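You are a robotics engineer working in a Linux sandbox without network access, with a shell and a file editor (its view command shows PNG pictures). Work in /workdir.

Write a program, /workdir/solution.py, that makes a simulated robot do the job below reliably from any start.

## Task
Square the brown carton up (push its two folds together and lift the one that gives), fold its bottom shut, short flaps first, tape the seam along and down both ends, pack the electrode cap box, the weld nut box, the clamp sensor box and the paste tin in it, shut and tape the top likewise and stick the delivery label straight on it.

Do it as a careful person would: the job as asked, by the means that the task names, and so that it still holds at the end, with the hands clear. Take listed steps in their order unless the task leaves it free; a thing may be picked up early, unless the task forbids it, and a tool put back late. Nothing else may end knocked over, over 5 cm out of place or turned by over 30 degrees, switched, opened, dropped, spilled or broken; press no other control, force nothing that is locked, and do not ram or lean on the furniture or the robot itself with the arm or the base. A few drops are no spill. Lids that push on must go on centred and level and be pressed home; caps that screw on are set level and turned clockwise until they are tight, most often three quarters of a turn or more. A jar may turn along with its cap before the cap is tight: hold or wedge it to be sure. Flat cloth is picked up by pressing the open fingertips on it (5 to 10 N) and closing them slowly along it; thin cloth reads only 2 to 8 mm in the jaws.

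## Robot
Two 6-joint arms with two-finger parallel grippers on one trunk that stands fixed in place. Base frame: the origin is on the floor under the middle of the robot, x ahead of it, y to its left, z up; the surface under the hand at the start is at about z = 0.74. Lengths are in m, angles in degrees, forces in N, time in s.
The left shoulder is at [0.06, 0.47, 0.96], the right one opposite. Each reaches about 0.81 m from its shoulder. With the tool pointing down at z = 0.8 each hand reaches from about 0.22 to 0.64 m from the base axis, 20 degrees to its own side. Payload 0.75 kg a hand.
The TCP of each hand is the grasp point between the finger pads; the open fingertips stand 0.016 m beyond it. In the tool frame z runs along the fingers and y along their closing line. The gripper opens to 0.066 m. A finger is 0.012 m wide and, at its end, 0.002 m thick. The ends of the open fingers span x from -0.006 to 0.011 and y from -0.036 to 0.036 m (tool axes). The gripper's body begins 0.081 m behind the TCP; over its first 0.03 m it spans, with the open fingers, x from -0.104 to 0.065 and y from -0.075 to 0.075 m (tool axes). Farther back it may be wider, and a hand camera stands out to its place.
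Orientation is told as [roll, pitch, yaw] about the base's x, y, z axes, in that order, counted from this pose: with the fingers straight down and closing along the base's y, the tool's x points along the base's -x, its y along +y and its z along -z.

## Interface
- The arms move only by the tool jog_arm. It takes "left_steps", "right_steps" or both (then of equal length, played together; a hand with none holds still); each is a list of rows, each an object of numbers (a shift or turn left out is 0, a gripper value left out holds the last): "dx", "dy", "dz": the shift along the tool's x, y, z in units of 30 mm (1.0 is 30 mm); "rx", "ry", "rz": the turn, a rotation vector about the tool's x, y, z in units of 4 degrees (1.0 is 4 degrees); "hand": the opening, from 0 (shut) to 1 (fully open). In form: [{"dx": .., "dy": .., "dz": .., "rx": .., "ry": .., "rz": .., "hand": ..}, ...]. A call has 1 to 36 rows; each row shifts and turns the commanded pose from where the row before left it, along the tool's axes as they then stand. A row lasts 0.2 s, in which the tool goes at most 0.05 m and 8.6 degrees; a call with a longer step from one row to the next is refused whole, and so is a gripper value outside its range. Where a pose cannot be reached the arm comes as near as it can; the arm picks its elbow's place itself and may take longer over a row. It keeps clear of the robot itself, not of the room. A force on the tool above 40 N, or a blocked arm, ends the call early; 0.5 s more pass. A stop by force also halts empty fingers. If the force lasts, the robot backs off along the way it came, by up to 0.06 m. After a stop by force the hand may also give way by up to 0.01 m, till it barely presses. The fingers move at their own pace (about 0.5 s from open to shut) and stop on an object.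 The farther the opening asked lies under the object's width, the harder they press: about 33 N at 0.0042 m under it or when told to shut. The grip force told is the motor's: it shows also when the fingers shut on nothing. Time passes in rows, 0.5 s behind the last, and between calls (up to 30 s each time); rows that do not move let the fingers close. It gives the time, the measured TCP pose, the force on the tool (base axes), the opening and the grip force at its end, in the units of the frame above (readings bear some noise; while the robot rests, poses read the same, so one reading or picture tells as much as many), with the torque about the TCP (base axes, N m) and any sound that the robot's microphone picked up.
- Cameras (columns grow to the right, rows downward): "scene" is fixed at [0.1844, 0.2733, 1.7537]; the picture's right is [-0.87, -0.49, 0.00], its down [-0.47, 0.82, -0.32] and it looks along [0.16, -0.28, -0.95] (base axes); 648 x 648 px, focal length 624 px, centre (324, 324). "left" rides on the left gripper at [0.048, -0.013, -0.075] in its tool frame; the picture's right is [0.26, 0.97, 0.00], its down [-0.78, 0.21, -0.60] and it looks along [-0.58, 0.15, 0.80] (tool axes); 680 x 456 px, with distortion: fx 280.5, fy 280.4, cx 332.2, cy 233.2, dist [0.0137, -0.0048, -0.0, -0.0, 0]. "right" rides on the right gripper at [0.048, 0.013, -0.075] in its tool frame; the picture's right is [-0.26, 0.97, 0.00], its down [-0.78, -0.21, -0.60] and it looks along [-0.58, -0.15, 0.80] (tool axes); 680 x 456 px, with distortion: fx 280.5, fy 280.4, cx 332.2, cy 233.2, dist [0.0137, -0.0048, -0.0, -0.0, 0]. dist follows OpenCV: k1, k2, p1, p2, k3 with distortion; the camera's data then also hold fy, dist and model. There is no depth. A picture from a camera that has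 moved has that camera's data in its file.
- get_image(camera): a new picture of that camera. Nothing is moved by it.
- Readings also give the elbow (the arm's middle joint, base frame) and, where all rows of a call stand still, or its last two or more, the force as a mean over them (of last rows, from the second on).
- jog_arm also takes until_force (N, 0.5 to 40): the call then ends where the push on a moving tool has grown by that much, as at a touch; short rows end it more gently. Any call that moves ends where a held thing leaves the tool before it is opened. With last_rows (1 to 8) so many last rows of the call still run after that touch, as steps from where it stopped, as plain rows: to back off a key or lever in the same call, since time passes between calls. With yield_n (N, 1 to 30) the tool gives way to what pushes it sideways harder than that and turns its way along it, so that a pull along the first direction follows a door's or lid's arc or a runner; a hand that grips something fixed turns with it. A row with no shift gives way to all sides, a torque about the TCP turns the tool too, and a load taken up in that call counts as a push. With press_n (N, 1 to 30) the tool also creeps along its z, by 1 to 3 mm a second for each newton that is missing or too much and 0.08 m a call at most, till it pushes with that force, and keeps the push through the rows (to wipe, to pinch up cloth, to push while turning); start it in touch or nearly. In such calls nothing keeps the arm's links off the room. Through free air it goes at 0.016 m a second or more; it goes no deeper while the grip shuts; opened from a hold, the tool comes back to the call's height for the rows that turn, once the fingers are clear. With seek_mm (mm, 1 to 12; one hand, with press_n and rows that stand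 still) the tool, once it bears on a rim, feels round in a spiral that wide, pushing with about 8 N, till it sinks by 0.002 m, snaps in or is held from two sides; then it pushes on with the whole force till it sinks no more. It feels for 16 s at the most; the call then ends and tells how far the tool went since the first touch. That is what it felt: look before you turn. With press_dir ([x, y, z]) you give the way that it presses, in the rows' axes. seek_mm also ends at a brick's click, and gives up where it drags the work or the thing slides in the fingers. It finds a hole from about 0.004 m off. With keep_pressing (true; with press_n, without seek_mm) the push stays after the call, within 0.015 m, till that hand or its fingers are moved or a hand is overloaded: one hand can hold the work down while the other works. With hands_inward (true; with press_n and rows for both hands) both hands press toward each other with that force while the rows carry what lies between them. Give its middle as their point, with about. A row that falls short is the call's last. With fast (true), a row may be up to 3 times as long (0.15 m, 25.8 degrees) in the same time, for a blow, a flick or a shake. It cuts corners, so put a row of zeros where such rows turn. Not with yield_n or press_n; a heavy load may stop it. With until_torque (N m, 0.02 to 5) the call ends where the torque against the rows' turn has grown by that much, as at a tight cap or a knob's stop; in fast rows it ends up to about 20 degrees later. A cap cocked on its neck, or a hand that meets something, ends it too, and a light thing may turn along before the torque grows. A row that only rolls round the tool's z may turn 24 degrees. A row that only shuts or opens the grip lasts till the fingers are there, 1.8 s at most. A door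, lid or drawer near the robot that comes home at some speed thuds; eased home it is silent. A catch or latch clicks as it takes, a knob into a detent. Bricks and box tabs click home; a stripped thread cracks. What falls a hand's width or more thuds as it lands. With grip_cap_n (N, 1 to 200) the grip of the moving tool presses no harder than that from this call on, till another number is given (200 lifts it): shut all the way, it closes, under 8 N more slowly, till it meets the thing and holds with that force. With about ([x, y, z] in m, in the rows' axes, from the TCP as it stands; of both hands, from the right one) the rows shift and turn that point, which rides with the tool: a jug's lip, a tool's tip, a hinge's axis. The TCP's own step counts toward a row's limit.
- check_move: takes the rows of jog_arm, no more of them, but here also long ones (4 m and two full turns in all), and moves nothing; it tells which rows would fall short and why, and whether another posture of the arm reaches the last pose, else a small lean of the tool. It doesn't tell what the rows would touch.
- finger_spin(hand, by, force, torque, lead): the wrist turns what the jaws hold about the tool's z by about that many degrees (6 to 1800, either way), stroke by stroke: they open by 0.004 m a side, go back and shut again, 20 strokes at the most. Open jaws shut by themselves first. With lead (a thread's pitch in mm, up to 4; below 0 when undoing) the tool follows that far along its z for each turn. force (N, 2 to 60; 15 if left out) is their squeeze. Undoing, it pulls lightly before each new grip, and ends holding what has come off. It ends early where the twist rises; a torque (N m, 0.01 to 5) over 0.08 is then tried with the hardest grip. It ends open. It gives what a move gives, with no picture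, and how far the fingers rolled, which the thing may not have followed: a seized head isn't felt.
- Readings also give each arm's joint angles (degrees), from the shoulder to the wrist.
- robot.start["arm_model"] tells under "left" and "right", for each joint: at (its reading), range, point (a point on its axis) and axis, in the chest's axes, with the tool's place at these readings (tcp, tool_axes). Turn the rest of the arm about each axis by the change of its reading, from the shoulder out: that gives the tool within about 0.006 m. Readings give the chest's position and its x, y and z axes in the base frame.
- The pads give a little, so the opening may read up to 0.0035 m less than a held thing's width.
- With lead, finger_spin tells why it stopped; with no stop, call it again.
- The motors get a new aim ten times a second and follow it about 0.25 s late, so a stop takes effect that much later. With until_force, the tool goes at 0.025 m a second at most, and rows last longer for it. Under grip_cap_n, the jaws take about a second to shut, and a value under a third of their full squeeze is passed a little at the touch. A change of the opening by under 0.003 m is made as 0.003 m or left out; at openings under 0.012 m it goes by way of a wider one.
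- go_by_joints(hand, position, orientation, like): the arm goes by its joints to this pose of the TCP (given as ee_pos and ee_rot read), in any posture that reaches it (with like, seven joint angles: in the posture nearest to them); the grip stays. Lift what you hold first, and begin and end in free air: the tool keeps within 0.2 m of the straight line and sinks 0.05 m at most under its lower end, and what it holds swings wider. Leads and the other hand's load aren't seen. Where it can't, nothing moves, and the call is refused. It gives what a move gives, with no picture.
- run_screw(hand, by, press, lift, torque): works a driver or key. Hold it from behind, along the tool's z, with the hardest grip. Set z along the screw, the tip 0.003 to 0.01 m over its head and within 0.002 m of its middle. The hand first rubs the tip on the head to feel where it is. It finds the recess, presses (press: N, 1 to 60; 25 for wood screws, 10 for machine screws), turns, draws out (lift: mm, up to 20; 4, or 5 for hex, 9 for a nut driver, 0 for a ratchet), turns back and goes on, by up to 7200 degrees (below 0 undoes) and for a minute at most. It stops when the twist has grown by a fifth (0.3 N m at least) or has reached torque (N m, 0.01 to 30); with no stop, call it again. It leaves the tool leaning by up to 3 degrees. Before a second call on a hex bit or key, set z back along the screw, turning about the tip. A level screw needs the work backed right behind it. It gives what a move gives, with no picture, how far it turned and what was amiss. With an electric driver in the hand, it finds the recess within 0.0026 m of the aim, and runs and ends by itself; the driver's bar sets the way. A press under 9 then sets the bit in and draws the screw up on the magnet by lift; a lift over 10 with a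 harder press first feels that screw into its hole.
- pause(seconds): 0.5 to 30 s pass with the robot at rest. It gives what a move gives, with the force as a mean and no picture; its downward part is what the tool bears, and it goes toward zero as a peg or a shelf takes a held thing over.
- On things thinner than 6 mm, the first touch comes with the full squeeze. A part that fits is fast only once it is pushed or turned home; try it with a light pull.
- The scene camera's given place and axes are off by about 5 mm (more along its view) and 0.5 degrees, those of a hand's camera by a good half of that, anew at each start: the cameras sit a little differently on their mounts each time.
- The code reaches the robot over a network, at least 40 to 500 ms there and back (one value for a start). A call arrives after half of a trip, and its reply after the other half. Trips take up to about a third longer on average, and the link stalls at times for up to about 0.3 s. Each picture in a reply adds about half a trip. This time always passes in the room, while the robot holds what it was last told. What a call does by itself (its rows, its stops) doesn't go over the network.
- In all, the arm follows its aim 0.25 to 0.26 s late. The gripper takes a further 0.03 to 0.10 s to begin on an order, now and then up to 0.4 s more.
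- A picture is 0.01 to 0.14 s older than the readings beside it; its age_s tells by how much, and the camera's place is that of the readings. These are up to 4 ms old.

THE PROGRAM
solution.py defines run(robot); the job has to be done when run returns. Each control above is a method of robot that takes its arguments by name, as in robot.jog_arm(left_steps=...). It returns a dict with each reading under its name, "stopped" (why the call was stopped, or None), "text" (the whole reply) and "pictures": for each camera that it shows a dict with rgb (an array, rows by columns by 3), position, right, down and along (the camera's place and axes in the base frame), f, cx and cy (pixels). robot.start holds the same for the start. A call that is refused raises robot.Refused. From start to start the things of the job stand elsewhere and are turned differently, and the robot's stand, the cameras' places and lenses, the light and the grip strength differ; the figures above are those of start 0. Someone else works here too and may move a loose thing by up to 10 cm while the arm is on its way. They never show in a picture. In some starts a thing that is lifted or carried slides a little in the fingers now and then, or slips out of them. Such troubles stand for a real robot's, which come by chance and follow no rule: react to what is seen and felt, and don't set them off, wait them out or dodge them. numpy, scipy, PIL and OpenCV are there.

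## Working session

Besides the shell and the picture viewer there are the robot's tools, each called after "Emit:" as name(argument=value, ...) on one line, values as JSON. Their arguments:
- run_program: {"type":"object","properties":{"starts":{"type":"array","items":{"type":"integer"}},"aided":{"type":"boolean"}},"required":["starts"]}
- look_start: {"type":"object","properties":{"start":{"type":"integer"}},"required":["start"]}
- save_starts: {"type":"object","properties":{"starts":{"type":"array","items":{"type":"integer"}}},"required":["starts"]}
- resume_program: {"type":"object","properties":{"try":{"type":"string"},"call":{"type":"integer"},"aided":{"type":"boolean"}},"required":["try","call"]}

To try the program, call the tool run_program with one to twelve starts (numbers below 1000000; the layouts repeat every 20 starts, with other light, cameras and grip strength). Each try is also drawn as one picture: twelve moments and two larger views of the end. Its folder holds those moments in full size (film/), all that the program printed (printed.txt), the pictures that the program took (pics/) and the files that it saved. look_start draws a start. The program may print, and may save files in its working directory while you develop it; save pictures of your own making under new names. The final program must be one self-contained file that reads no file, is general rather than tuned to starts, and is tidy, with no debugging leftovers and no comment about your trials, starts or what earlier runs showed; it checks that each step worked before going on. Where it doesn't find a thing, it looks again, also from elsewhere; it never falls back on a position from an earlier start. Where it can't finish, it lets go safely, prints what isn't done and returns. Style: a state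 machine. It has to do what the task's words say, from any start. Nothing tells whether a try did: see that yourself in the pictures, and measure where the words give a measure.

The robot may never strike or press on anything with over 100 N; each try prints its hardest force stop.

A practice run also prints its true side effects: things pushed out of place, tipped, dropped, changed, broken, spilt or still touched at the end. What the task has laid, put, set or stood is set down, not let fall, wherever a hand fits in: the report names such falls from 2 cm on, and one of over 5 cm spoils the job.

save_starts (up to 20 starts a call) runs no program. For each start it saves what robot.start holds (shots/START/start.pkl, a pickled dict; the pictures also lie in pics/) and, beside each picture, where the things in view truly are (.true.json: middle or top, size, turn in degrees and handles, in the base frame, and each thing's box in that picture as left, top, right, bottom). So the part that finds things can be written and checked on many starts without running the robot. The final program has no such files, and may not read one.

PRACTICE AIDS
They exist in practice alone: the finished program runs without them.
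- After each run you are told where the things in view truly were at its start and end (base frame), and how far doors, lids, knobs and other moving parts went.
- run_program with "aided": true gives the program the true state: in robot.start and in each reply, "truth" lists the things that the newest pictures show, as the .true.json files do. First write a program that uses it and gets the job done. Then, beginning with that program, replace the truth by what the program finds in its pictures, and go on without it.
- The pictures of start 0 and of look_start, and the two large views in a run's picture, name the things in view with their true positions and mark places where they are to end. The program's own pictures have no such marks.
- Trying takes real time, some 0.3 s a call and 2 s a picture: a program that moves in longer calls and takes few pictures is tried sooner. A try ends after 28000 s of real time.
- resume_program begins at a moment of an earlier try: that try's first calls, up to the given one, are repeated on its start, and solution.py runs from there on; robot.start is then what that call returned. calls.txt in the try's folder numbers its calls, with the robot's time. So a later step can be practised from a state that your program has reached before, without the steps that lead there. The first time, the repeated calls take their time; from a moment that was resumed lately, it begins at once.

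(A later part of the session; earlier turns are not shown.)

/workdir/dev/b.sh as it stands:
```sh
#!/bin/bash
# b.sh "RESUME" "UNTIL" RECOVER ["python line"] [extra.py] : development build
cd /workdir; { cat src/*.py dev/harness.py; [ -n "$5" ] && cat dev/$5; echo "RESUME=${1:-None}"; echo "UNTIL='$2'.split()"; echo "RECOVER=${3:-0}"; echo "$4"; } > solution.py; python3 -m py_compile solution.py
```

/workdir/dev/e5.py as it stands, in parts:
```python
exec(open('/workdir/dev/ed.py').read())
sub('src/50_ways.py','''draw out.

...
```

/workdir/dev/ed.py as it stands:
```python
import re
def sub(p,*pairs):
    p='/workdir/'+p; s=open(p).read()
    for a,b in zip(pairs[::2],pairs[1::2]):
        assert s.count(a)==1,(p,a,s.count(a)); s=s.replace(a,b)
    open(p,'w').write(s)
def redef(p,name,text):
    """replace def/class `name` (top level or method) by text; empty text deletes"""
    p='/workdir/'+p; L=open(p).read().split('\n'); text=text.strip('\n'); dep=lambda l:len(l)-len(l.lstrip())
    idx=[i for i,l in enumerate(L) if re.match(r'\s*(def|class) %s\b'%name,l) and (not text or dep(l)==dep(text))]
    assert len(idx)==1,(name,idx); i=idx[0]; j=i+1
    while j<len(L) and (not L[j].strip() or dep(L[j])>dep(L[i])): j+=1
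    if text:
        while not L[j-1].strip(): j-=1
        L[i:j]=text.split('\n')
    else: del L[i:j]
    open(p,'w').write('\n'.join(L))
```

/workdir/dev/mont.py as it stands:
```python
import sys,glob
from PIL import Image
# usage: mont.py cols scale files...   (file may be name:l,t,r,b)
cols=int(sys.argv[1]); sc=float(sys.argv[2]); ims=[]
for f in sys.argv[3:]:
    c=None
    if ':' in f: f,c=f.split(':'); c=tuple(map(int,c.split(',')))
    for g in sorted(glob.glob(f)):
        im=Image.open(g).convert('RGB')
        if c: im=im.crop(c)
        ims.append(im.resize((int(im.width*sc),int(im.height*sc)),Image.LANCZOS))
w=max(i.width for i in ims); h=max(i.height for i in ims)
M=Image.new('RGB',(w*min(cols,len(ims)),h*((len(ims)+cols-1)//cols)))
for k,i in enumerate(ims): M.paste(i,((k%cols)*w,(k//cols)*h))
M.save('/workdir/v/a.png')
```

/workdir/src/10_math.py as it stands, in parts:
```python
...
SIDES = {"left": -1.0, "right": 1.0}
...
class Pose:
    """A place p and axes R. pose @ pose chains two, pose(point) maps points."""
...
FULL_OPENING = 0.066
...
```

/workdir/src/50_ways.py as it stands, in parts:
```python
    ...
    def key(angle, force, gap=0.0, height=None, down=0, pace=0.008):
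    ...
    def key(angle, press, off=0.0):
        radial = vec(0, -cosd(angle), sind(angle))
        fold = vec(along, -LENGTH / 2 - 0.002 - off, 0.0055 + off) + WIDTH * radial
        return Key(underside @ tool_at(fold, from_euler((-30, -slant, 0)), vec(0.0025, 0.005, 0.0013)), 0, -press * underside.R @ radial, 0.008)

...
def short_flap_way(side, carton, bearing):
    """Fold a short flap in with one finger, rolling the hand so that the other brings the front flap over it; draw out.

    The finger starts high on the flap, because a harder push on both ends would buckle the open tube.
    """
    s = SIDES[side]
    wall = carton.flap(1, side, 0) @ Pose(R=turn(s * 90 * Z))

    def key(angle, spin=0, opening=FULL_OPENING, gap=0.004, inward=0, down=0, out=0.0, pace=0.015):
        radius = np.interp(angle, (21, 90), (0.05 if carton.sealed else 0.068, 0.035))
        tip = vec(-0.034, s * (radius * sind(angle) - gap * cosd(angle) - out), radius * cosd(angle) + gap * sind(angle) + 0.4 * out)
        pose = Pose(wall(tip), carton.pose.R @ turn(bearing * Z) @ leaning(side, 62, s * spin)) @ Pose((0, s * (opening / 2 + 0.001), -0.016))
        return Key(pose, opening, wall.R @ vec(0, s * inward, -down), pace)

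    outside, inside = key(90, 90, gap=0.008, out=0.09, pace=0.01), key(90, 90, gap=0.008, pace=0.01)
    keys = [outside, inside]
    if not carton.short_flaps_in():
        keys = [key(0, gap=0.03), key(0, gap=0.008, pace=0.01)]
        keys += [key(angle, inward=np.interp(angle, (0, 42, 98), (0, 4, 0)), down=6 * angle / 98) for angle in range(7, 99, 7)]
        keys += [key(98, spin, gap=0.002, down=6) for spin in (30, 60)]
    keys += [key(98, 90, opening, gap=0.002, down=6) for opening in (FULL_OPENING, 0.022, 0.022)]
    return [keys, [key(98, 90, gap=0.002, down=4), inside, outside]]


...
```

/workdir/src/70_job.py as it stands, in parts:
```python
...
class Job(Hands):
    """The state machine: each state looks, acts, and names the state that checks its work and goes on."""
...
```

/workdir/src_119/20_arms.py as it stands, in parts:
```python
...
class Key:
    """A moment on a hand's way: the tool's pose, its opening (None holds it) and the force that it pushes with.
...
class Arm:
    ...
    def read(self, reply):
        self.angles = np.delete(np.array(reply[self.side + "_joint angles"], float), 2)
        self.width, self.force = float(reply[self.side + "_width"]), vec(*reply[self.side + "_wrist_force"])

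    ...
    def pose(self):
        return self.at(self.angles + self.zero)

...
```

View /workdir/v/a.png

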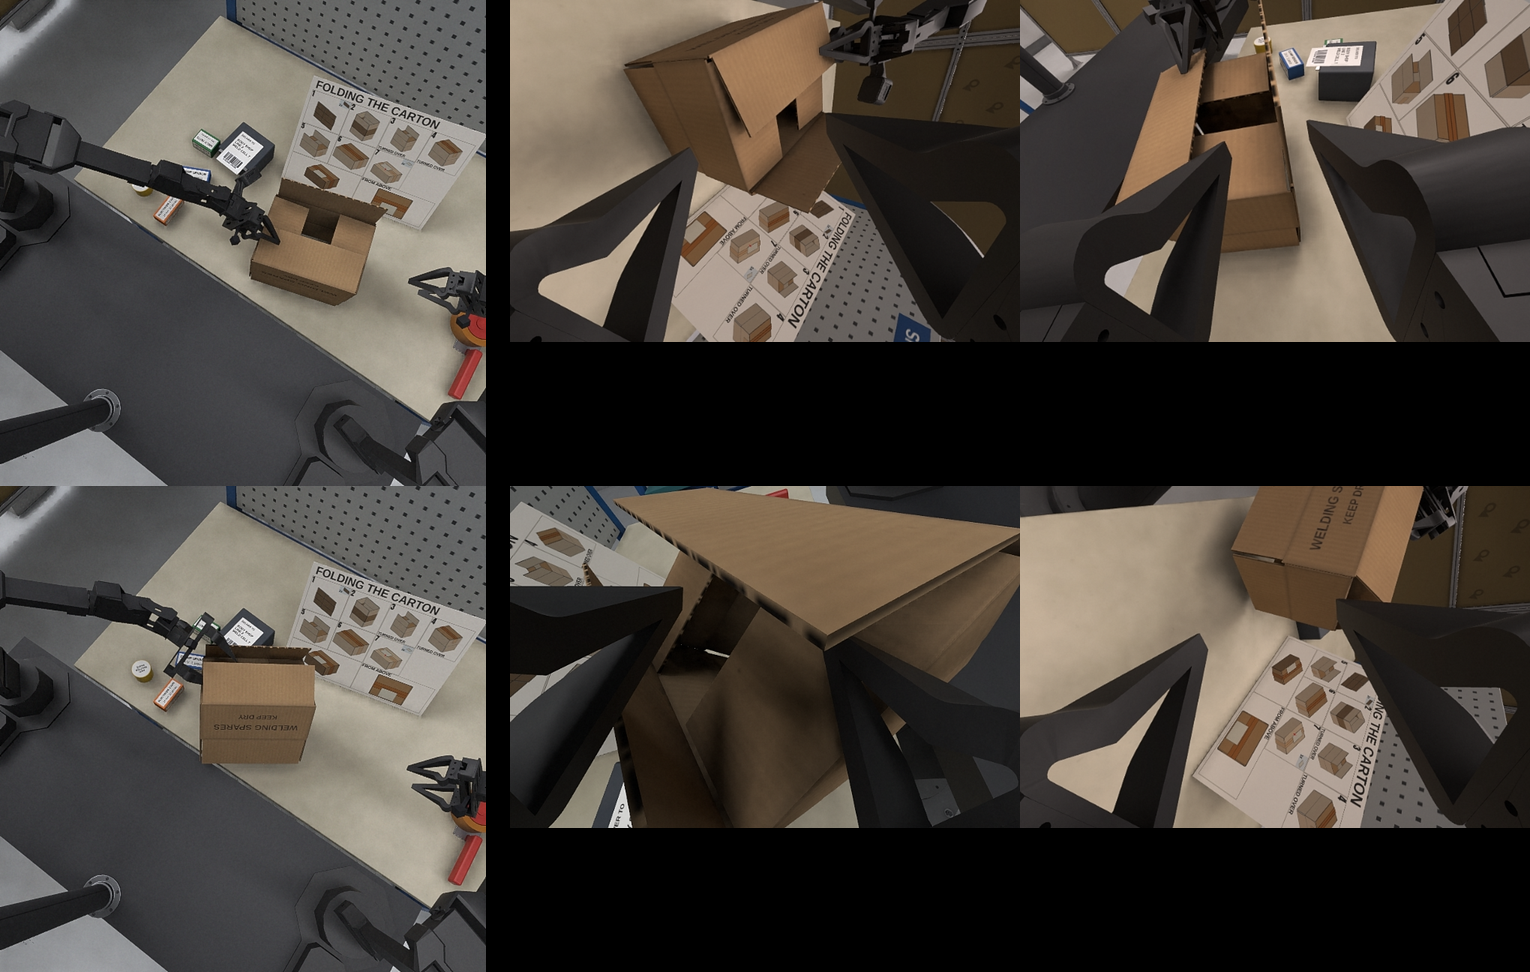

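```bash
cd /workdir; sed -n '/def untaped/,/^    def [a-z_]*(/p' src/60_bench.py; sed -n '/def check_tape/,/def turn_over/p' src/70_job.py; python - <<'E'
import glob,cv2,numpy as np
ims=[]
for d in sorted(glob.glob('runs/129_*')):
    f=sorted(glob.glob(d+'/film/11_*'))[0]; im=cv2.imread(f)
    c=im[190:430,280:540]; c=cv2.resize(c,None,fx=1.45,fy=1.45,interpolation=cv2.INTER_CUBIC); cv2.putText(c,d[-2:],(5,25),0,0.9,(0,255,255),2); ims.append(c)
cv2.imwrite('v/a.png',np.vstack([np.hstack(ims[i:i+4]) for i in (0,4,8)]))
E
grep -h -E "untaped|^   \[|^\[" runs/129_start6[12]/log.txt | head; sed -n '/== check_tape/,+4p' runs/129_start62/log.txt | cut -c1-150
```

```text
    def untaped(self, views):
        """The parts of the seam and the end walls that, in all views which face them, look like the card beside them."""
        def contrast(view, point, normal):
            spots = self.carton.pose(point + np.outer(np.r_[-0.012:0.0121:0.004, -0.06:-0.039:0.005, 0.04:0.061:0.005], X))
            pixels = view.pixels(spots)
            if not view.shows(pixels).all() or unit(view.pose.p - spots[0]) @ self.carton.pose.R @ normal < 0.2:
                return 0
            strip, *flanks = (np.median(part, 0) for part in np.split(sample(tones(view), pixels[None])[0], (7, 12)))
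            return min(norm((strip - flank) * (1, 1, 0.4)) for flank in flanks)

        stations = {"seam": [(vec(0, y, HALF_HEIGHT), Z) for y in np.linspace(-0.105, 0.105, 8)],
                    **{side + " end": [(vec(0, -s * HALF_LENGTH, HALF_HEIGHT - depth), -s * Y) for depth in (0.015, 0.035)]
                       for side, s in SIDES.items()}}
        print({part: [[round(contrast(view, *station),2) for view in views] for station in stations[part]] for part in stations})
        return [part for part in stations if any(max(contrast(view, *station) for view in views) < 0.12 for station in stations[part])]
    def check_tape(self):
        """Look for the tape on the seam and both ends; where some is missing, see whether the flaps have sprung open."""
        bench = self.bench
        carton = self.look_at_carton()
        for side, s in SIDES.items():
            self.watch(carton.pose(0, -s * HALF_LENGTH, 0.02), {side: carton.pose.R @ vec(0, -s * 0.2, 0.16)})
        bare = bench.untaped(bench.pictures("left", "right"))
        if not bare and carton.flaps.min() > 75:
            self.tick("shut and tape the top" if carton.sealed else "shut and tape the bottom")
            return "peel_label" if carton.sealed else "turn_over"
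        bench.expect(carton.changed(flaps=SPRUNG), carton.changed(flaps=[90] * 4))
        if self.look_at_carton().flaps.min() < 75:
            return self.note_failure("fold_short", "the flaps have opened")
        return self.note_failure("hold_shut", "there is no tape on the " + (bare + ["seam"])[0])

    def turn_over(self):
#204 t556 cpu27 pic63 == check_tape
   #209 t563 carton ok (369,-209,19.6) sp88 [91,90,89,90] | (366,-209,19.3) z876 sp87.8 b[90,90,90,90] t[-1,0,3,0]
{'seam': [[0.58, 0.45, 0.09], [0.58, 0.47, 0.13], [0.55, 0.5, 0.21], [0.56, 0.52, 0.31], [0.55, 0.59, 0.4], [0.54, 0.6, 0.42], [0.5, 0.6, 0.44], [0.49
#214 t569 cpu28 pic69 == turn_over
   #214 enter l 0.4 (0,0) r 0.2 (-180,0)
#455 t1196 cpu43 pic131 == check_tape
   #460 t1202 carton ok (390,-198,13.8) sp92 [86,90,87,90] | (387,-199,14.0) z792 sp87.8 b[90,90,90,90] t[90,90,90,90]
{'seam': [[0.59, 0.44, 0.08], [0.57, 0.48, 0.08], [0.59, 0.48, 0.12], [0.55, 0.52, 0.2], [0.54, 0.54, 0.29], [0.52, 0.59, 0.41], [0.51, 0.57, 0.47], [
#465 t1208 cpu44 pic137 == peel_label
   #465 enter l 0.5 28
```

View /workdir/v/a.png

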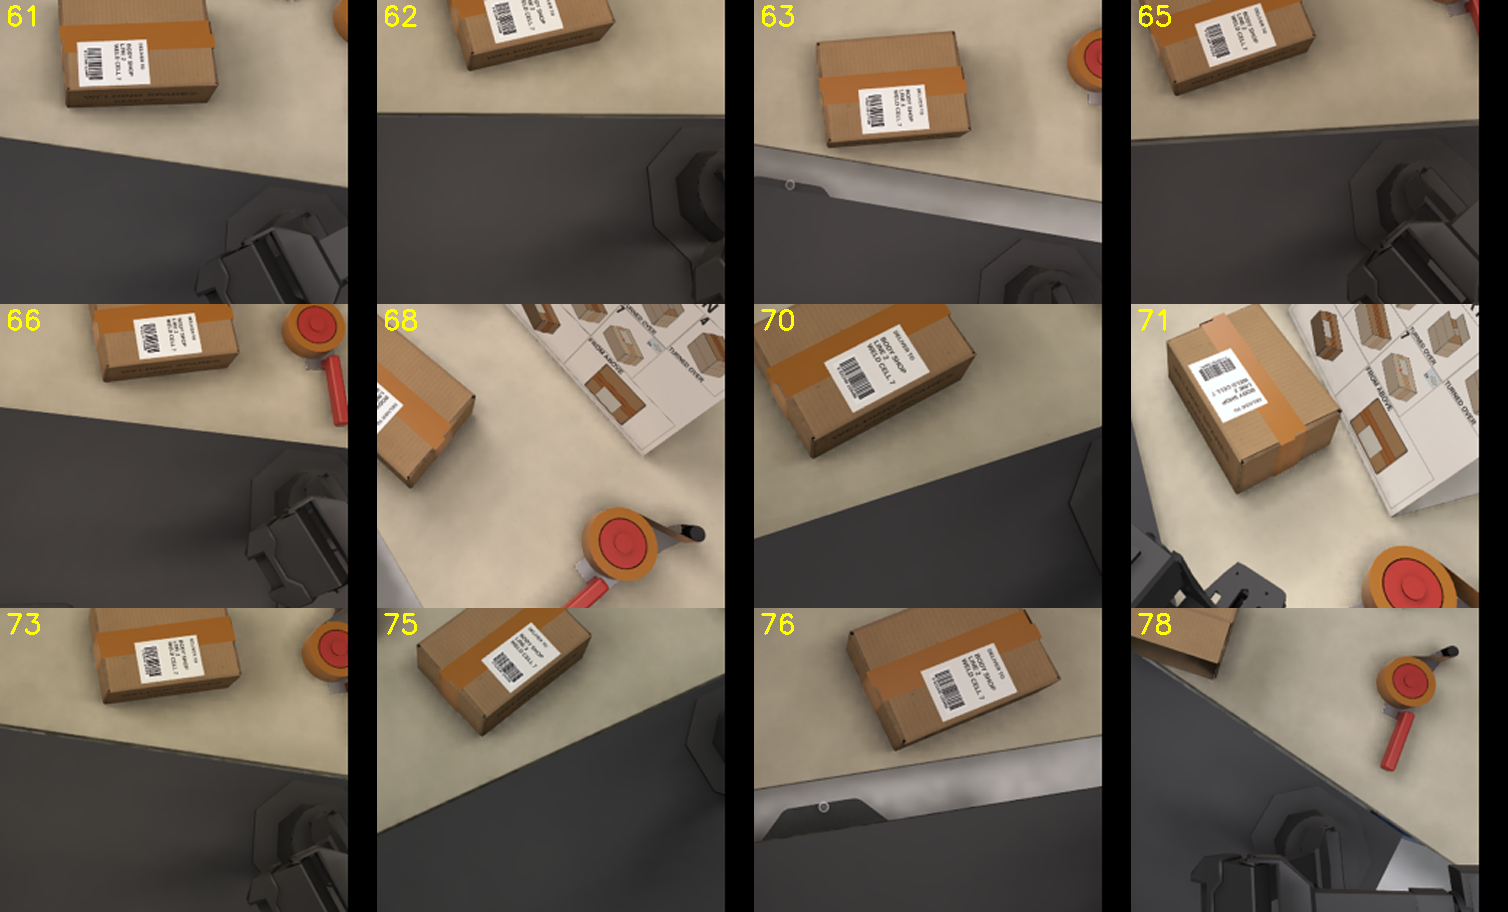

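```bash
cd /workdir; cat dev/x3.py; dev/b.sh None "" 0 "CASES=[('129_start78',134,'fetch_gun recover')]" x3.py
```

```text
def _tr(name):
    f=getattr(Hands,name)
    def g(self,*w):
        f(self,*w)
        if sys._getframe(1).f_code.co_name in ('square','carry','fold_short','fold_long','roll','tape','lay_label','hold_shut'):
            snap(self); print('    #%d %s'%(self.robot.n,name[0]),true_carton(self.robot.truth),dg(self.arms.left.force),dg(self.arms.right.force))
    setattr(Hands,name,g)
_tr('follow'); _tr('shift')
_run=run
def run(robot):
    global RESUME,UNTIL
    def when(c):
        for l in open('/workdir/runs/%s/calls.txt'%c[0]):
            p=l.split()
            if p and p[0]==str(c[1]): return float(p[1])
    c=min(CASES,key=lambda c:abs(when(c)-robot.start['time']))
    RESUME=c[:2]+c[3:]; UNTIL=c[2].split()
    _run(robot)
```

Emit:
resume_program(try="129_start78", call=134, aided=true)

```text
start 78: the program ran to its end; ended at 364 s after 12 calls; force stops 1, the hardest at 40 N; side effects: spares left bottom is still touched; spares back bottom is still touched; spares front bottom is still touched; picture: runs/130_start78/film.png
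truly, at the start (base frame, m): brown carton middle [0.352, -0.162, 0.742], turned -76.0 degrees; electrode cap box middle [0.294, 0.062, 0.754], turned 75.0 degrees; brown carton inside top [0.308, -0.173, 0.828], turned -76.0 degrees; weld nut box middle [0.509, 0.236, 0.759], turned 89.0 degrees; clamp sensor box middle [0.399, 0.203, 0.757], turned -66.0 degrees; paste tin middle [0.295, 0.308, 0.758], turned 145.0 degrees; delivery label middle [0.513, 0.118, 0.815], turned -96.0 degrees; label feeder middle [0.539, 0.115, 0.777], turned -96.0 degrees; brown carton left wall middle [0.343, -0.128, 0.749], turned to 2.0 degrees (shut 90.0, open 0.0); brown carton left bottom flap middle [0.256, -0.151, 0.749], turned to 0.0 degrees (shut 90.0, open 0.0); brown carton front bottom flap middle [0.261, -0.186, 0.742], turned to 0.0 degrees (shut 90.0, open 0.0); brown carton left top flap middle [0.43, -0.106, 0.749], turned to 0.0 degrees (shut 90.0, open 0.0); brown carton front top flap middle [0.442, -0.139, 0.742], turned to 0.0 degrees (shut 90.0, open 0.0); brown carton back wall middle [0.394, -0.327, 0.752], turned to 178.0 degrees (shut 90.0, open 0.0); brown carton back bottom flap middle [0.303, -0.35, 0.752], turned to 0.0 degrees (shut 90.0, open 0.0); brown carton back top flap middle [0.485, -0.303, 0.752], turned to 0.0 degrees (shut 90.0, open 0.0)
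truly, at the end (base frame, m): brown carton middle [0.258, -0.165, 0.886], turned -75.0 degrees; electrode cap box middle [0.281, 0.203, 0.754], turned 0.0 degrees; brown carton inside top [0.342, -0.146, 0.931], turned -75.0 degrees; weld nut box middle [0.509, 0.236, 0.759], turned 89.0 degrees; clamp sensor box middle [0.399, 0.203, 0.757], turned -66.0 degrees; paste tin middle [0.295, 0.308, 0.758], turned 145.0 degrees; delivery label middle [0.513, 0.118, 0.815], turned -96.0 degrees; brown carton left bottom flap middle [0.322, -0.074, 0.94], turned to 88.8 degrees (shut 90.0, open 0.0); brown carton right bottom flap middle [0.365, -0.225, 0.926], turned to 89.4 degrees (shut 90.0, open 0.0); brown carton right wall middle [0.373, -0.263, 0.876], turned to 87.8 degrees (shut 90.0, open 0.0); brown carton front bottom flap middle [0.29, -0.163, 0.966], turned to 46.8 degrees (shut 90.0, open 0.0); brown carton left wall middle [0.312, -0.028, 0.896], turned to 87.8 degrees (shut 90.0, open 0.0); brown carton back bottom flap middle [0.388, -0.142, 0.948], turned to 73.7 degrees (shut 90.0, open 0.0); brown carton back wall middle [0.427, -0.127, 0.886], turned to 92.2 degrees (shut 90.0, open 0.0); brown carton right top flap middle [0.372, -0.256, 0.786], turned to -0.0 degrees (shut 90.0, open 0.0); brown carton left top flap middle [0.31, -0.021, 0.806], turned to 0.0 degrees (shut 90.0, open 0.0)
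truly, parts that move: brown carton left wall turns from 90 (shut) to 0 (open) degrees: 2 at the start, 2 to 132.3 on the way, 87.8 at the end; brown carton left bottom flap turns from 90 (shut) to 0 (open) degrees: 0 at the start, 0 to 94.9 on the way, 88.8 at the end; brown carton front bottom flap turns from 90 (shut) to 0 (open) degrees: 0 at the start, 0 to 76.6 on the way, 46.8 at the end; brown carton left top flap turns from 90 (shut) to 0 (open) degrees: 0 at the start, 0 to 0 on the way, 0 at the end; brown carton front top flap turns from 90 (shut) to 0 (open) degrees: 0 at the start, 0 to 4.5 on the way, 1.2 at the end; brown carton back wall turns from 90 (shut) to 0 (open) degrees: 178 at the start, 47.7 to 178 on the way, 92.2 at the end; brown carton back bottom flap turns from 90 (shut) to 0 (open) degrees: 0 at the start, 0 to 74 on the way, 73.7 at the end; brown carton back top flap turns from 90 (shut) to 0 (open) degrees: 0 at the start, -4.2 to 2.1 on the way, 2.1 at the end
```

```bash
cd /workdir; cut -c1-200 runs/130_start78/log.txt; ls runs/130_start78/pics/*.png | sed 's/.*\///' | tr '\n' ' '; python dev/mont.py 3 0.75 $(ls runs/130_start78/pics/*.png | tail -6)
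```

```text
#134 t0 cpu0 pic0 == fold_long
   #134 enter r 1.0 20
   #137 t351 carton ok (363,-189,16.2) sp88 [80,85,2,95] | (364,-192,16.0) z877 sp87.7 b[77,88,0,94]
    #139 f (364,-192,16.0) z877 sp87.7 b[77,88,0,94] [-1,-1,5] [15,0,-3]
    #142 f (366,-190,16.0) z877 sp87.7 b[77,89,74,94] [0,0,5] [3,0,8]
   STOP #143 t363 stopped in row 16 (left hand): the force on the tool passed its limit at 40 N (the readings are from after the stop); the commanded pose is now the measured one F [-4,10,1] [-2,1,1]
   FAILED #143 stopped in row 16 (left hand): the force on the tool passed its limit at 40 N (the readings are from after the stop); the commanded pose is now the measured one ['fold_long', 'g', 'foll
(342,-146,14.9) z886 sp87.8 b[47,89,74,89]
end #146 t363 cpu0
165_right.png 167_scene.png 168_right.png 170_scene.png 173_scene.png 175_scene.png 176_left.png 177_right.png 
```

View /workdir/v/a.png

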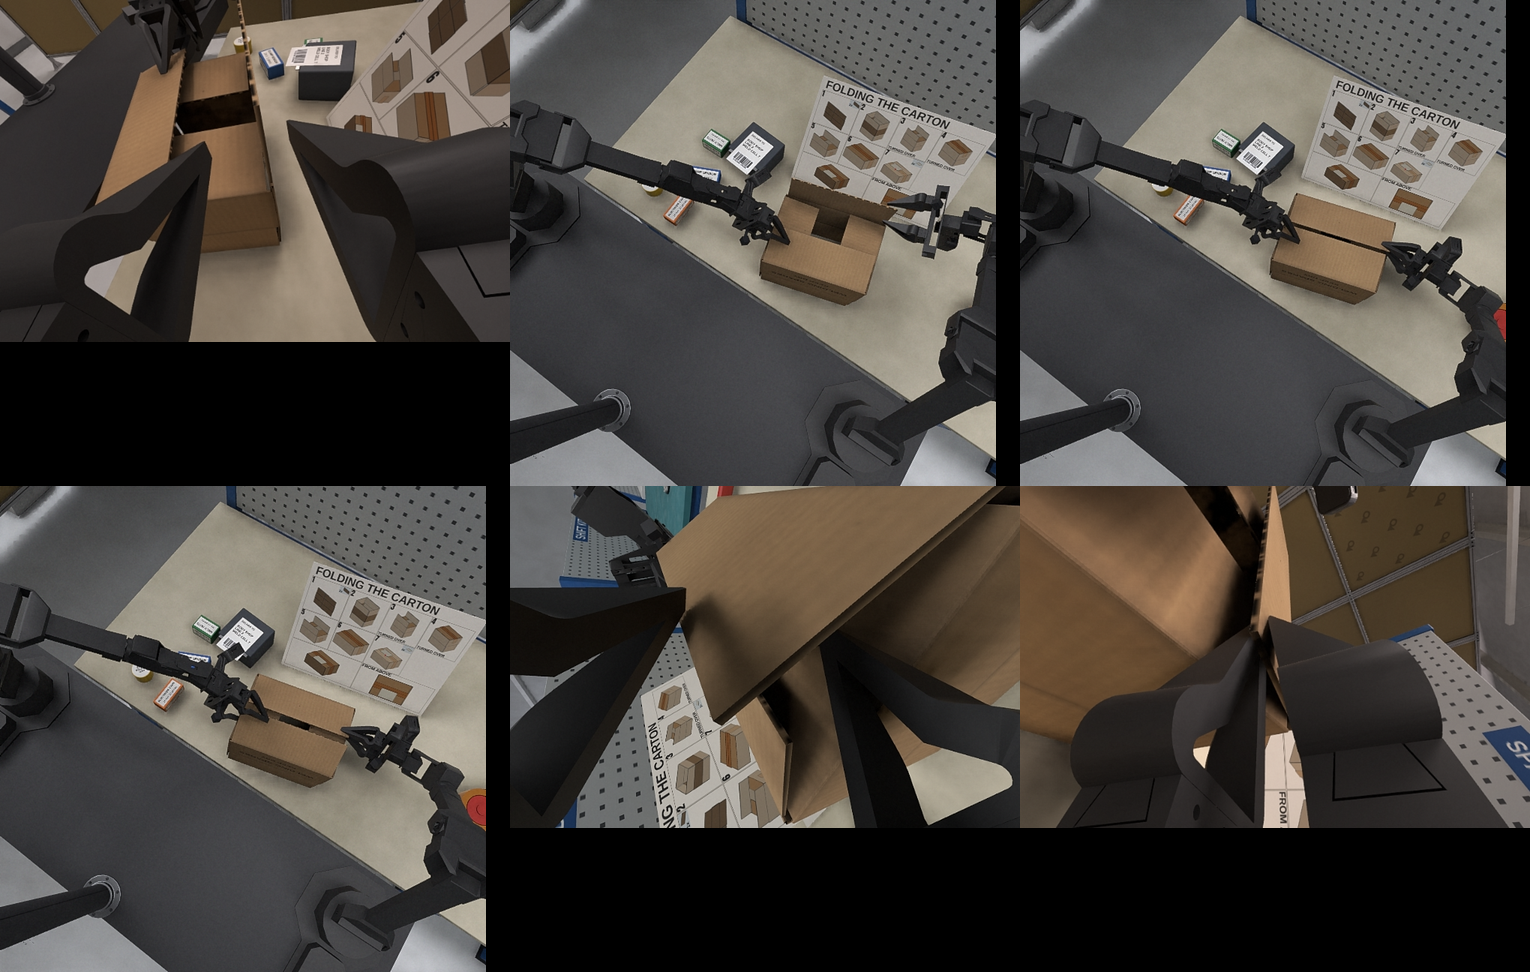

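```bash
cd /workdir; for d in runs/12[59]*; do echo -n "${d: -2}: "; grep -B1 "== fold_long" $d/log.txt | grep -oE " [bt]\[[-0-9,]*\]" | tr '\n' ' '; echo; done | sed 's/b\[90,90,90,90\]//; s/t\[-*[0-9],-*[0-9],-*[0-9],-*[0-9]\]//' | paste - - | column -t; sed -n '/^class Key/,/^class [A-Z]/p' src/20_arms.py; grep -E "^(GIVE_PER_NM|FARTHEST_AIM)" src/20_arms.py; sed -n 124,131p runs/129_start78/calls.txt
```

```text
class Key:
    """A moment on a hand's way: the tool's pose, its opening (None holds it) and the force that it pushes with.

    `pace` is how far the tool may go in one row on its way there.
    """

    def __init__(self, pose, opening=None, push=(0, 0, 0), pace=0.015):
        self.pose, self.opening, self.push, self.pace = pose, opening, np.array(push, float), pace

    def rows_to(self, key, point):
        distance, angle = (self.pose @ Pose(point)).gap(key.pose @ Pose(point))
        shutting = 0 if None in (self.opening, key.opening) else abs(key.opening - self.opening)
        return int(np.ceil(max(distance / key.pace, angle / 5, norm(key.push - self.push) / 4, shutting / 0.008, 1) - 1e-6))

    def toward(self, key, part, point):
        pose = (self.pose @ Pose(point)).toward(key.pose @ Pose(point), part) @ Pose(-point)
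        opening = key.opening if None in (self.opening, key.opening) else self.opening + part * (key.opening - self.opening)
        return Key(pose, opening, self.push + part * (key.push - self.push))


def filled_in(keys):
    """The keys, with more of them between those that lie far apart."""
    full = keys[:1]
    for a, b in zip(keys, keys[1:]):
        distance, angle = a.pose.gap(b.pose)
        count = int(max(distance / 0.035, angle / 16)) + 1
        full += [a.toward(b, i / count, FINGERTIP) for i in range(1, count + 1)]
    return full


class Arm:
GIVE_PER_NM = vec(0.85, 0.22, 0.25, 1.0, 0.8, 1.0)
FARTHEST_AIM = 0.048
124 327.9 s get_image
125 328.1 s get_image
126 328.3 s get_image
127 336.5 s jog_arm
128 339.2 s jog_arm
129 340.0 s jog_arm
130 344.3 s jog_arm
131 346.1 s jog_armbash: column: command not found
```

```bash
cd /workdir; for d in runs/12[59]*; do echo -n "${d: -2}: "; grep -B1 "== fold_long" $d/log.txt | grep -oE " [bt]\[[-0-9,]*\]" | tr '\n' ' '; echo; done | sed 's/b\[90,90,90,90\]//; s/t\[-*[0-9],-*[0-9],-*[0-9],-*[0-9]\]//' | paste - -; grep -n -B2 -A6 "held thing left" runs/129_start71/log.txt | cut -c1-150 | head -50
```

```text
40:  b[78,89,0,94]    t[-1,89,74,94] 	41:  b[72,88,0,89]    t[-1,89,72,91] 
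44:  b[78,89,0,94]    t[-1,89,75,95] 	47:  b[73,88,0,90]    t[-1,89,76,94] 
48:  b[78,89,0,95]    t[-1,89,75,94] 	49:  b[74,88,0,89]      t[-1,89,72,90] 
52:  b[78,89,0,95]    t[-1,89,75,94] 	54:  b[76,88,0,93]    t[-1,89,77,94] 
56:  b[78,89,-1,95]    t[-1,89,75,94] 	57:  b[78,89,0,93]    t[-1,89,73,89] 
58:  b[76,88,0,95] 	59:  b[72,88,0,92]    t[-1,89,70,88] 
61:  b[73,88,0,93]    t[-1,89,72,92] 	62:  b[77,88,0,92]    t[-1,89,74,92] 
63:  b[78,89,0,96]      t[0,89,77,95] 	65:  b[74,88,0,89]    t[-1,89,75,93] 
66:  b[79,89,-1,95]    t[-1,89,77,95] 	68:  b[72,88,-1,89]    t[-1,89,72,91] 
70:  b[79,89,0,95]    t[-1,89,77,95] 	71:  b[76,88,0,93]      t[-1,89,73,92] 
73:  b[79,89,-1,96]      t[-1,89,73,94] 	75:  b[74,88,0,89]    t[-1,89,77,95] 
76:  b[77,88,0,92]    t[0,89,77,95] 	78:  b[77,88,0,94]   
33-   #121 enter l 0.9 5 r 1.0 0
34-   #126 t323 carton ok (370,-198,15.1) sp89 [0,1,3,2] | (367,-198,15.2) z876 sp88.1
35:   STOP #128 t334 stopped in row 7 (right hand): the held thing left the tool; the commanded pose is now the measured one F [0,0,0] [-1,0,1]
36:   NOTE #128 t334 stopped in row 7 (right hand): the held thing left the tool; the commanded pose is now the measured one
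37-   #134 t341 carton ok (361,-192,17.1) sp88 [77,89,3,93] | (358,-197,17.2) z879 sp87.7 b[76,88,0,93] t[1,0,2,0]
38-#134 t341 cpu63 pic43 == fold_long
39-   #134 enter r 1.0 20
40-   #137 t346 carton ok (357,-195,16.8) sp86 [79,89,0,93] | (358,-196,17.2) z879 sp87.7 b[76,88,0,93] t[1,0,2,0]
41-   #141 enter l 1.0 42
42-   #145 t363 carton ok (361,-200,18.0) sp88 [45,89,78,89] | (356,-198,16.3) z876 sp88.0 b[44,89,75,89] t[2,0,1,0]
--
83-   #245 enter l 1.0 P[0,0,9][0,20,0]
84-   #248 t610 item ok weld  (238,144,21.4) h38 | [237,143,759] 21.0
85:   STOP #251 t617 stopped in row 6 (left hand): the held thing left the tool; the commanded pose is now the measured one F [4,-2,0] [3,-1,2]
86:   NOTE #251 t617 stopped in row 6 (left hand): the held thing left the tool; the commanded pose is now the measured one
87:   FAILED #251 stopped in row 6 (left hand): the held thing left the tool; the commanded pose is now the measured one ['pack', 'move_item', 'take',
88:pack: stopped in row 6 (left hand): the held thing left the tool; the commanded pose is now the measured one
89-#251 t617 cpu72 pic85 == recover
90-   #257 t624 item ok weld  (234,151,19.4) h38 | [233,152,759] 19.0
91-#257 t624 cpu73 pic87 == pack
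92-   #264 t631 carton ok (379,-199,13.6) sp93 [3,5,1,1] | (376,-200,13.5) z792 sp87.7 b[90,90,90,90]
93-   #264 enter l 1.0 P[0,0,9][0,-20,180]
94-   #267 t637 item ok weld  (234,152,19.0) h38 | [233,152,759] 19.0
--
124-#395 t906 cpu81 pic122 == fold_long
125-   #395 enter r 1.0 20
126:   STOP #396 t909 stopped in row 3 (left hand): the held thing left the tool; the commanded pose is now the measured one F [0,2,1] [1,0,0]
127:   NOTE #396 t909 stopped in row 3 (left hand): the held thing left the tool; the commanded pose is now the measured one
128-   #400 t913 carton ok (372,-204,11.3) sp93 [77,89,-1,93] | (370,-203,11.6) z792 sp87.7 b[90,90,90,90] t[-1,89,77,95]
129-   #404 enter l 1.0 42
130-   #408 t929 carton ok (373,-204,12.1) sp93 [44,89,77,87] | (370,-203,11.6) z792 sp87.7 b[90,90,90,90] t[75,89,44,89]
131-   #414 t938 carton ok (372,-204,10.7) sp94 [92,90,95,87] | (370,-203,11.4) z792 sp87.7 b[90,90,90,90] t[90,90,90,90]
132-#414 t938 cpu82 pic128 == fetch_gun
133-   #417 t944 gun ok (342,-660,-1.9) on its side [[[0.34, -0.663, 0.769]], -1.0, 0]
```

```bash
cd /workdir; python - <<'E'
exec(open('/workdir/dev/ed.py').read())
sub('src/50_ways.py',"    return [keys, [key(98, 90, gap=0.002, down=4), inside, outside]]","    return [keys, [key(90, 90, 0.022, gap=0.008, pace=0.003), inside, outside]]")
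E
cat > dev/x35.py <<'E'
_fl=Job.fold_long
def _f(self):
    k0,inside,outside=self.holding.stages[0]
    self.holding.stages[0]=[Key(inside.pose@Pose((0,SIDES['left']*(0.022-FULL_OPENING)/2,0)),0.022,pace=0.003),inside,outside]
    return _fl(self)
Job.fold_long=_f
E
cat dev/x3.py >> dev/x35.py; dev/b.sh None "" 0 "CASES=[('129_start78',134,'fetch_gun recover')]" x35.py
```

```text
(no output)
```

Emit:
resume_program(try="129_start78", call=134, aided=true)

```text
start 78: the program ran to its end; ended at 380 s after 23 calls; force stops 0; side effects: spares back bottom is still touched; spares front bottom is still touched; picture: runs/131_start78/film.png
truly, at the start (base frame, m): brown carton middle [0.352, -0.162, 0.742], turned -76.0 degrees; electrode cap box middle [0.294, 0.062, 0.754], turned 75.0 degrees; brown carton inside top [0.308, -0.173, 0.828], turned -76.0 degrees; weld nut box middle [0.509, 0.236, 0.759], turned 89.0 degrees; clamp sensor box middle [0.399, 0.203, 0.757], turned -66.0 degrees; paste tin middle [0.295, 0.308, 0.758], turned 145.0 degrees; delivery label middle [0.513, 0.118, 0.815], turned -96.0 degrees; label feeder middle [0.539, 0.115, 0.777], turned -96.0 degrees; brown carton left wall middle [0.343, -0.128, 0.749], turned to 2.0 degrees (shut 90.0, open 0.0); brown carton left bottom flap middle [0.256, -0.151, 0.749], turned to 0.0 degrees (shut 90.0, open 0.0); brown carton front bottom flap middle [0.261, -0.186, 0.742], turned to 0.0 degrees (shut 90.0, open 0.0); brown carton left top flap middle [0.43, -0.106, 0.749], turned to 0.0 degrees (shut 90.0, open 0.0); brown carton front top flap middle [0.442, -0.139, 0.742], turned to 0.0 degrees (shut 90.0, open 0.0); brown carton back wall middle [0.394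, -0.327, 0.752], turned to 178.0 degrees (shut 90.0, open 0.0); brown carton back bottom flap middle [0.303, -0.35, 0.752], turned to 0.0 degrees (shut 90.0, open 0.0); brown carton back top flap middle [0.485, -0.303, 0.752], turned to 0.0 degrees (shut 90.0, open 0.0)
truly, at the end (base frame, m): brown carton middle [0.287, -0.215, 0.877], turned -75.0 degrees; electrode cap box middle [0.281, 0.203, 0.754], turned 0.0 degrees; brown carton inside top [0.37, -0.193, 0.921], turned -75.0 degrees; weld nut box middle [0.509, 0.236, 0.759], turned 89.0 degrees; paste tin middle [0.295, 0.308, 0.758], turned 145.0 degrees; delivery label middle [0.513, 0.118, 0.815], turned -96.0 degrees; brown carton left bottom flap middle [0.35, -0.119, 0.923], turned to 90.0 degrees (shut 90.0, open 0.0); brown carton left wall middle [0.34, -0.077, 0.876], turned to 88.4 degrees (shut 90.0, open 0.0); brown carton front bottom flap middle [0.328, -0.204, 0.927], turned to 90.3 degrees (shut 90.0, open 0.0); brown carton back bottom flap middle [0.414, -0.186, 0.927], turned to 90.3 degrees (shut 90.0, open 0.0); brown carton back wall middle [0.456, -0.175, 0.877], turned to 91.6 degrees (shut 90.0, open 0.0); brown carton right bottom flap middle [0.392, -0.271, 0.924], turned to 90.0 degrees (shut 90.0, open 0.0); brown carton right wall middle [0.402, -0.313, 0.877], turned to 88.4 degrees (shut 90.0, open 0.0); brown carton front top flap middle [0.286, -0.215, 0.783], turned to -1.1 degrees (shut 90.0, open 0.0); brown carton back top flap middle [0.454, -0.176, 0.783], turned to 2.3 degrees (shut 90.0, open 0.0); brown carton right top flap middle [0.402, -0.313, 0.787], turned to -0.0 degrees (shut 90.0, open 0.0)
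truly, parts that move: brown carton left wall turns from 90 (shut) to 0 (open) degrees: 2 at the start, 2 to 88.6 on the way, 88.4 at the end; brown carton left bottom flap turns from 90 (shut) to 0 (open) degrees: 0 at the start, 0 to 94.1 on the way, 90 at the end; brown carton front bottom flap turns from 90 (shut) to 0 (open) degrees: 0 at the start, 0 to 90.3 on the way, 90.3 at the end; brown carton left top flap turns from 90 (shut) to 0 (open) degrees: 0 at the start, 0 to 0 on the way, -0 at the end; brown carton front top flap turns from 90 (shut) to 0 (open) degrees: 0 at the start, -1.1 to 1.2 on the way, -1.1 at the end; brown carton back wall turns from 90 (shut) to 0 (open) degrees: 178 at the start, 91.4 to 178 on the way, 91.6 at the end; brown carton back bottom flap turns from 90 (shut) to 0 (open) degrees: 0 at the start, 0 to 90.3 on the way, 90.3 at the end; brown carton back top flap turns from 90 (shut) to 0 (open) degrees: 0 at the start, 0 to 2.3 on the way, 2.3 at the end
```

```bash
cd /workdir; cut -c1-200 runs/131_start78/log.txt
```

```text
#134 t0 cpu0 pic0 == fold_long
   #134 enter r 1.0 20
   #137 t351 carton ok (363,-189,15.9) sp88 [80,86,3,95] | (364,-192,16.0) z877 sp87.7 b[77,88,0,94]
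    #139 f (364,-192,16.0) z877 sp87.7 b[77,88,0,94] [0,-1,5] [16,1,-3]
    #142 f (366,-190,16.0) z877 sp87.7 b[77,89,74,94] [0,0,5] [3,0,8]
    #144 f (369,-193,15.8) z876 sp88.4 b[45,89,74,88] [5,-8,-4] [1,1,6]
   #144 enter l 1.0 42
   #148 t369 carton ok (369,-190,16.6) sp89 [46,89,78,89] | (368,-193,15.5) z876 sp88.4 b[45,89,74,88]
    #150 f (370,-194,15.5) z876 sp88.4 b[68,89,77,89] [-1,-2,17] [2,0,2]
    #152 f (370,-194,14.5) z878 sp88.6 b[75,89,81,89] [0,-2,11] [-1,1,-6]
    #154 f (371,-195,14.7) z877 sp88.5 b[90,90,90,90] [-1,-2,25] [2,0,-8]
   #157 t379 carton ok (370,-192,14.8) sp88 [91,90,96,91] | (372,-195,14.9) z877 sp88.4 b[90,90,90,90] t[-1,0,2,0]
#157 t379 cpu1 pic12 == fetch_gun
end #157 t379 cpu1
```

```bash
cd /workdir; cp -r src src_131; grep -n "print(" src/*.py; python - <<'E'
import re,glob,ast
s=''.join(open(f).read() for f in sorted(glob.glob('src/*.py')))
t=ast.parse(s)
names=set()
for n in ast.walk(t):
    if isinstance(n,(ast.FunctionDef,ast.ClassDef)): names.add(n.name)
for n in t.body:
    if isinstance(n,ast.Assign):
        for x in ast.walk(n.targets[0]):
            if isinstance(x,ast.Name): names.add(x.id)
    if isinstance(n,(ast.Import,ast.ImportFrom)):
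        for a in n.names: names.add(a.asname or a.name)
print('unused',[n for n in names if len(re.findall(r'\b%s\b'%n,s))<2])
for n in ast.walk(t):
    if isinstance(n,ast.FunctionDef):
        used={x.id for x in ast.walk(n) if isinstance(x,ast.Name) and isinstance(x.ctx,ast.Load)}
        for a in n.args.args+n.args.kwonlyargs:
            if a.arg not in used and a.arg!='self': print('arg',n.name,a.arg)
        for x in ast.walk(n):
            if isinstance(x,ast.Name) and isinstance(x.ctx,ast.Store) and x.id not in used and x.id!='_': print('var',n.name,x.id)
attrs={x.attr for x in ast.walk(t) if isinstance(x,ast.Attribute) and isinstance(x.ctx,ast.Store)}
loads={x.attr for x in ast.walk(t) if isinstance(x,ast.Attribute) and isinstance(x.ctx,ast.Load)}
print('attrs',attrs-loads)
L=[len(l) for l in s.split('\n')]; print([(k,sum(l>k for l in L)) for k in (120,130,140,145,150)])
E
grep -n "pinned\|agreeing" src/*.py; awk 'length>140{print FILENAME": "FNR": "length}' src/*.py | tr '\n' ';'; head -30 src/10_math.py; sed -n 1,27p src/70_job.py
```

```text
src/40_fit.py:84:    def footprint(points):
src/40_fit.py:90:    half = int(1.1 * np.linalg.norm(footprint(base), axis=1).max()) + 7
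src/40_fit.py:100:        inside = silhouette([footprint(piece) + half for piece in shape(vec(*around[:2], yaw))], (2 * half + 1,) * 2)
src/60_bench.py:203:        print('   label in hand', values, shares)
src/60_bench.py:225:        print({part: [[round(contrast(view, *station),2) for view in views] for station in stations[part]] for part in stations})
src/70_job.py:194:        print('   slack %.1f'%(1000*(slack()-squeezed)))
src/70_job.py:728:        print('   label slant', slant)
src/70_job.py:759:        print(f"{state}: {reason}")
src/70_job.py:810:                print(f"{state}: {failure}")
src/70_job.py:821:        print("not done: " + ", ".join(self.to_do) if self.to_do else "done")
unused ['on_level', '__add__', '__matmul__', '__str__', '__call__', '__getitem__', 'groupby']
var calibrate agreeing
var press_label bench
attrs set()
[(120, 136), (130, 61), (140, 24), (145, 9), (150, 1)]
src/30_views.py:104:def adjust(views, places, sightings, pinned=()):
src/30_views.py:107:    The heights of the `pinned` landmarks are known. Sets the views' poses; gives a row of errors for each
src/30_views.py:114:    loose[list(pinned), 2] = 0.002
src/30_views.py:144:    agreeing = np.linalg.norm(miss, axis=1) < 1
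src/30_views.py:145:    sure = np.bincount(mark, agreeing) >= np.maximum(np.bincount(mark) - 1, 3)
src/30_views.py:146:    return errors, np.where(sure[:, None], places + drift, np.nan), np.bincount(seer, agreeing)
src/60_bench.py:32:        errors, places, agreeing = adjust(views, places, sightings)
src/16_things.py: 53: 150;src/16_things.py: 64: 147;src/50_ways.py: 60: 144;src/50_ways.py: 102: 142;src/50_ways.py: 129: 141;src/50_ways.py: 173: 144;src/50_ways.py: 185: 142;src/50_ways.py: 192: 141;src/50_ways.py: 223: 148;src/50_ways.py: 241: 147;src/60_bench.py: 99: 141;src/60_bench.py: 210: 144;src/65_hands.py: 103: 143;src/70_job.py: 22: 144;src/70_job.py: 23: 153;src/70_job.py: 178: 142;src/70_job.py: 265: 145;src/70_job.py: 287: 146;src/70_job.py: 349: 145;src/70_job.py: 364: 142;src/70_job.py: 449: 141;src/70_job.py: 582: 148;src/70_job.py: 594: 146;src/70_job.py: 624: 146;import copy
import re
from collections import Counter
from contextlib import suppress
from functools import partial
from itertools import groupby, islice

import cv2
import numpy as np
from scipy import sparse
from scipy.sparse.csgraph import connected_components
from scipy.sparse.linalg import spsolve

X, Y, Z = np.eye(3)
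TABLE = 0.74
SIDES = {"left": -1.0, "right": 1.0}


class Failed(Exception):
    """A step did not work."""


class NoWay(Failed):
    """An arm cannot get to where it is wanted."""


class Stopped(Failed):
    """The robot ended a move early."""




# ---------------------------------------------------------------- the job

SURVEY = np.array([[56, 26, 78, -25, 60, 126], [44, 22, 81, -11, 56, -91], [73, 31, 92, -69, 67, -109], [66, -30, 118, -33, 70, -22],
                   [-36, 7, 134, 63, 90, -38], [-23, 12, 101, 63, 96, 27], [-27, -15, 150, 82, 60, 138]], float)
UNSEEN = [span((0.1, 0.8), (-0.8, 0.8), (TABLE, 0.83)), span((0.5, 0.85), (-0.7, 0.7), (TABLE, 0.88)),
          span((0.58, 0.85), (-0.7, 0.7), (TABLE, 1.03)), BACK_WALL]
WORK_SPOTS = {False: [vec(x, y, yaw) for x in (0.375, 0.355) for yaw in (13, 16) for y in (-0.195, -0.175, -0.16, -0.21)],
              True: [vec(x, y, yaw) for x in (0.39, 0.375, 0.36) for yaw in (19, 22, 16) for y in (-0.195, -0.18, -0.165, -0.21)]}
FOLDING_DRIFT = {False: vec(-0.015, -0.005, 0), True: vec(-0.01, -0.002, -4)}
BACK_FLAP_SLANTS = (20, 10, 30)
SPRUNG = (53, 89, 53, 89)
FAR_LEANS = {(72, 0): 1, (70, 10): 1, (66, 7): 0.35, (60, 0): 0.2, (53, 0): 0.1}
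RETRIES = 5
TAKE_UP = {"square": "clear", "fold_long": "fold_short", "fetch_gun": "check_tape", "seat_gun": "check_tape", "tape": "check_tape",
           "return_gun": "check_tape", "lay_label": "press_label"}
GUN_ASIDE = gun_resting((0.34, -0.66, 0))
RECLINING_PLACES = [gun_resting(place) for place in ((0.26, -0.72, 25), (0.26, -0.66, 25), (0.23, -0.72, 25), (0.3, -0.6, 25))]
PIVOTING_GRIP = 12
GUN_SEARCH = [vec(0.38, -0.74, 0), vec(0.35, -0.45, 0), vec(0.55, -0.6, 0), vec(0.4, -0.1, 0)]
ASIDE = sorted(((x, y) for x in np.arange(0.24, 0.5, 0.04) for y in np.arange(0.08, 0.5, 0.04)), key=lambda place: norm(place - vec(0.26, 0.1)))
BETWEEN_HANDS = sorted(((x, y) for x in np.arange(0.22, 0.37, 0.015) for y in np.arange(0, 0.1, 0.015)), key=lambda place: norm(place - vec(0.25, 0.04)))
UPRIGHT = [(0, 0)]
SLANTED = [(0, 0), (20, 0), (-20, 0), (40, 0), (-40, 0), (0, 15), (0, -15), (25, 15), (-25, 15), (25, -15), (-25, -15), (55, 0), (-55, 0)]
```

```bash
cd /workdir; grep -n '#' src/*.py | grep -v -- '-------' | cut -c1-200; sed -n '/    def square/,/def carrying_ways/p' src/70_job.py; sed -n '/def press_label/,/def withdraw/p' src/70_job.py; sed -n '/^def adjust/,/^def [a-z]*(views, colour, pieces/p' src/40_fit.py | head -70
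```

```text
src/16_things.py:46:# The tape gun's axes: x from the middle of its handle to its head, z up as it lies on its side.
src/16_things.py:77:# The label's axes: x along it, from the end that hangs over the feeder's edge.
src/20_arms.py:422:                # Rows cannot tell the arm how to pass through a straight wrist; it does that by its joints.
    def square(self):
        """Open the carton into a tube and crease it so that it stays square. A flat one is first only eased open."""
        arms, bench = self.arms, self.bench

        def slack():
            return norm(arms.left.pose(FINGERTIP) - arms.right.pose(FINGERTIP)) - norm(arms.left.goal(FINGERTIP) - arms.right.goal(FINGERTIP))

        left, right = self.approach_carton(self.opening_ways)
        flat, first_opening = bench.carton, len(left.stages) > 4
        self.follow(left, right)
        left, right = self.feel_table(left), self.feel_table(right) if first_opening else right
        if first_opening and flat.way_out().any():
            bench.expect(flat.changed(place=flat.place + flat.way_out()), flat)
            arms.follow(**{way.side: sliding_keys(way.stages[0], flat.way_out()) for way in (left, right)})
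            return "clear"
        back_down = {way.side: way.stages[0][::-1] for way in (left, right)}
        goal = flat.underside() if first_opening else left.choice[0]
        bench.expect(flat.opened(goal, 15 if first_opening else 90), flat, flat.opened(goal, 40))
        self.follow(left, right)
        squeezed = slack()
        self.follow(left, right)
        print('   slack %.1f'%(1000*(slack()-squeezed)))
        if slack() < squeezed - 0.008:
            self.rise -= 0.0011
        if slack() > squeezed + 0.007:
            self.rise += 0.0008
            arms.follow(**back_down)
            bench.expect(flat.opened(flat.underside(), FLAT), flat.opened(flat.underside(), 15))
            raise Failed("the fold does not give")
        self.follow(left, right)
        if first_opening:
            arms.wait(8)
            self.follow(left, right)
            self.look_at_carton()
            if bench.carton.is_flat():
                raise Failed("the carton has fallen flat again")
            return "square"
        bench.expect(bench.carton, bench.carton.opened(bench.carton.underside(), 62), flat)
        self.follow(right)
        self.shift("left", vec(0, 0.03, 0.004))
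        self.shift("left", vec(-0.02, 0.08, 0.1))
        self.follow(right)
        arms.wait(20)
        self.follow(right)
        return "stand"

    def carrying_ways(self, start, end, roll, contacts, *without):
    def press_label(self):
        """Press the label on all over, and see that it is straight."""
        bench = self.bench
        self.park("left")
        label = self.find_stuck_label()
        for opening in (0, 0.056):
            way = self.dabbing(label, np.linspace(0.049, -0.049, 8), opening)
            self.enter(way)
            self.follow(way)
            self.follow(way)
        slant = wrap(place_of(self.find_stuck_label())[2] - place_of(self.label_place())[2], 180)
        print('   label slant', slant)
        if abs(slant) < 6:
            self.tick("stick the label on straight")
        return "tidy"

    def tidy(self):
        """See that the tape gun lies where it was."""
        bench = self.bench
        for _ in range(3 if self.gun_home else 0):
            if not bench.gun:
                self.put_gun(self.gun_home)
            self.look_for_gun()
            distance, angle = bench.gun.gap(self.gun_home)
            if distance < 0.025 and angle < 15:
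                return "withdraw"
            self.take_gun()
            self.put_gun(self.gun_home)
        return "withdraw"

    def withdraw(self):
```

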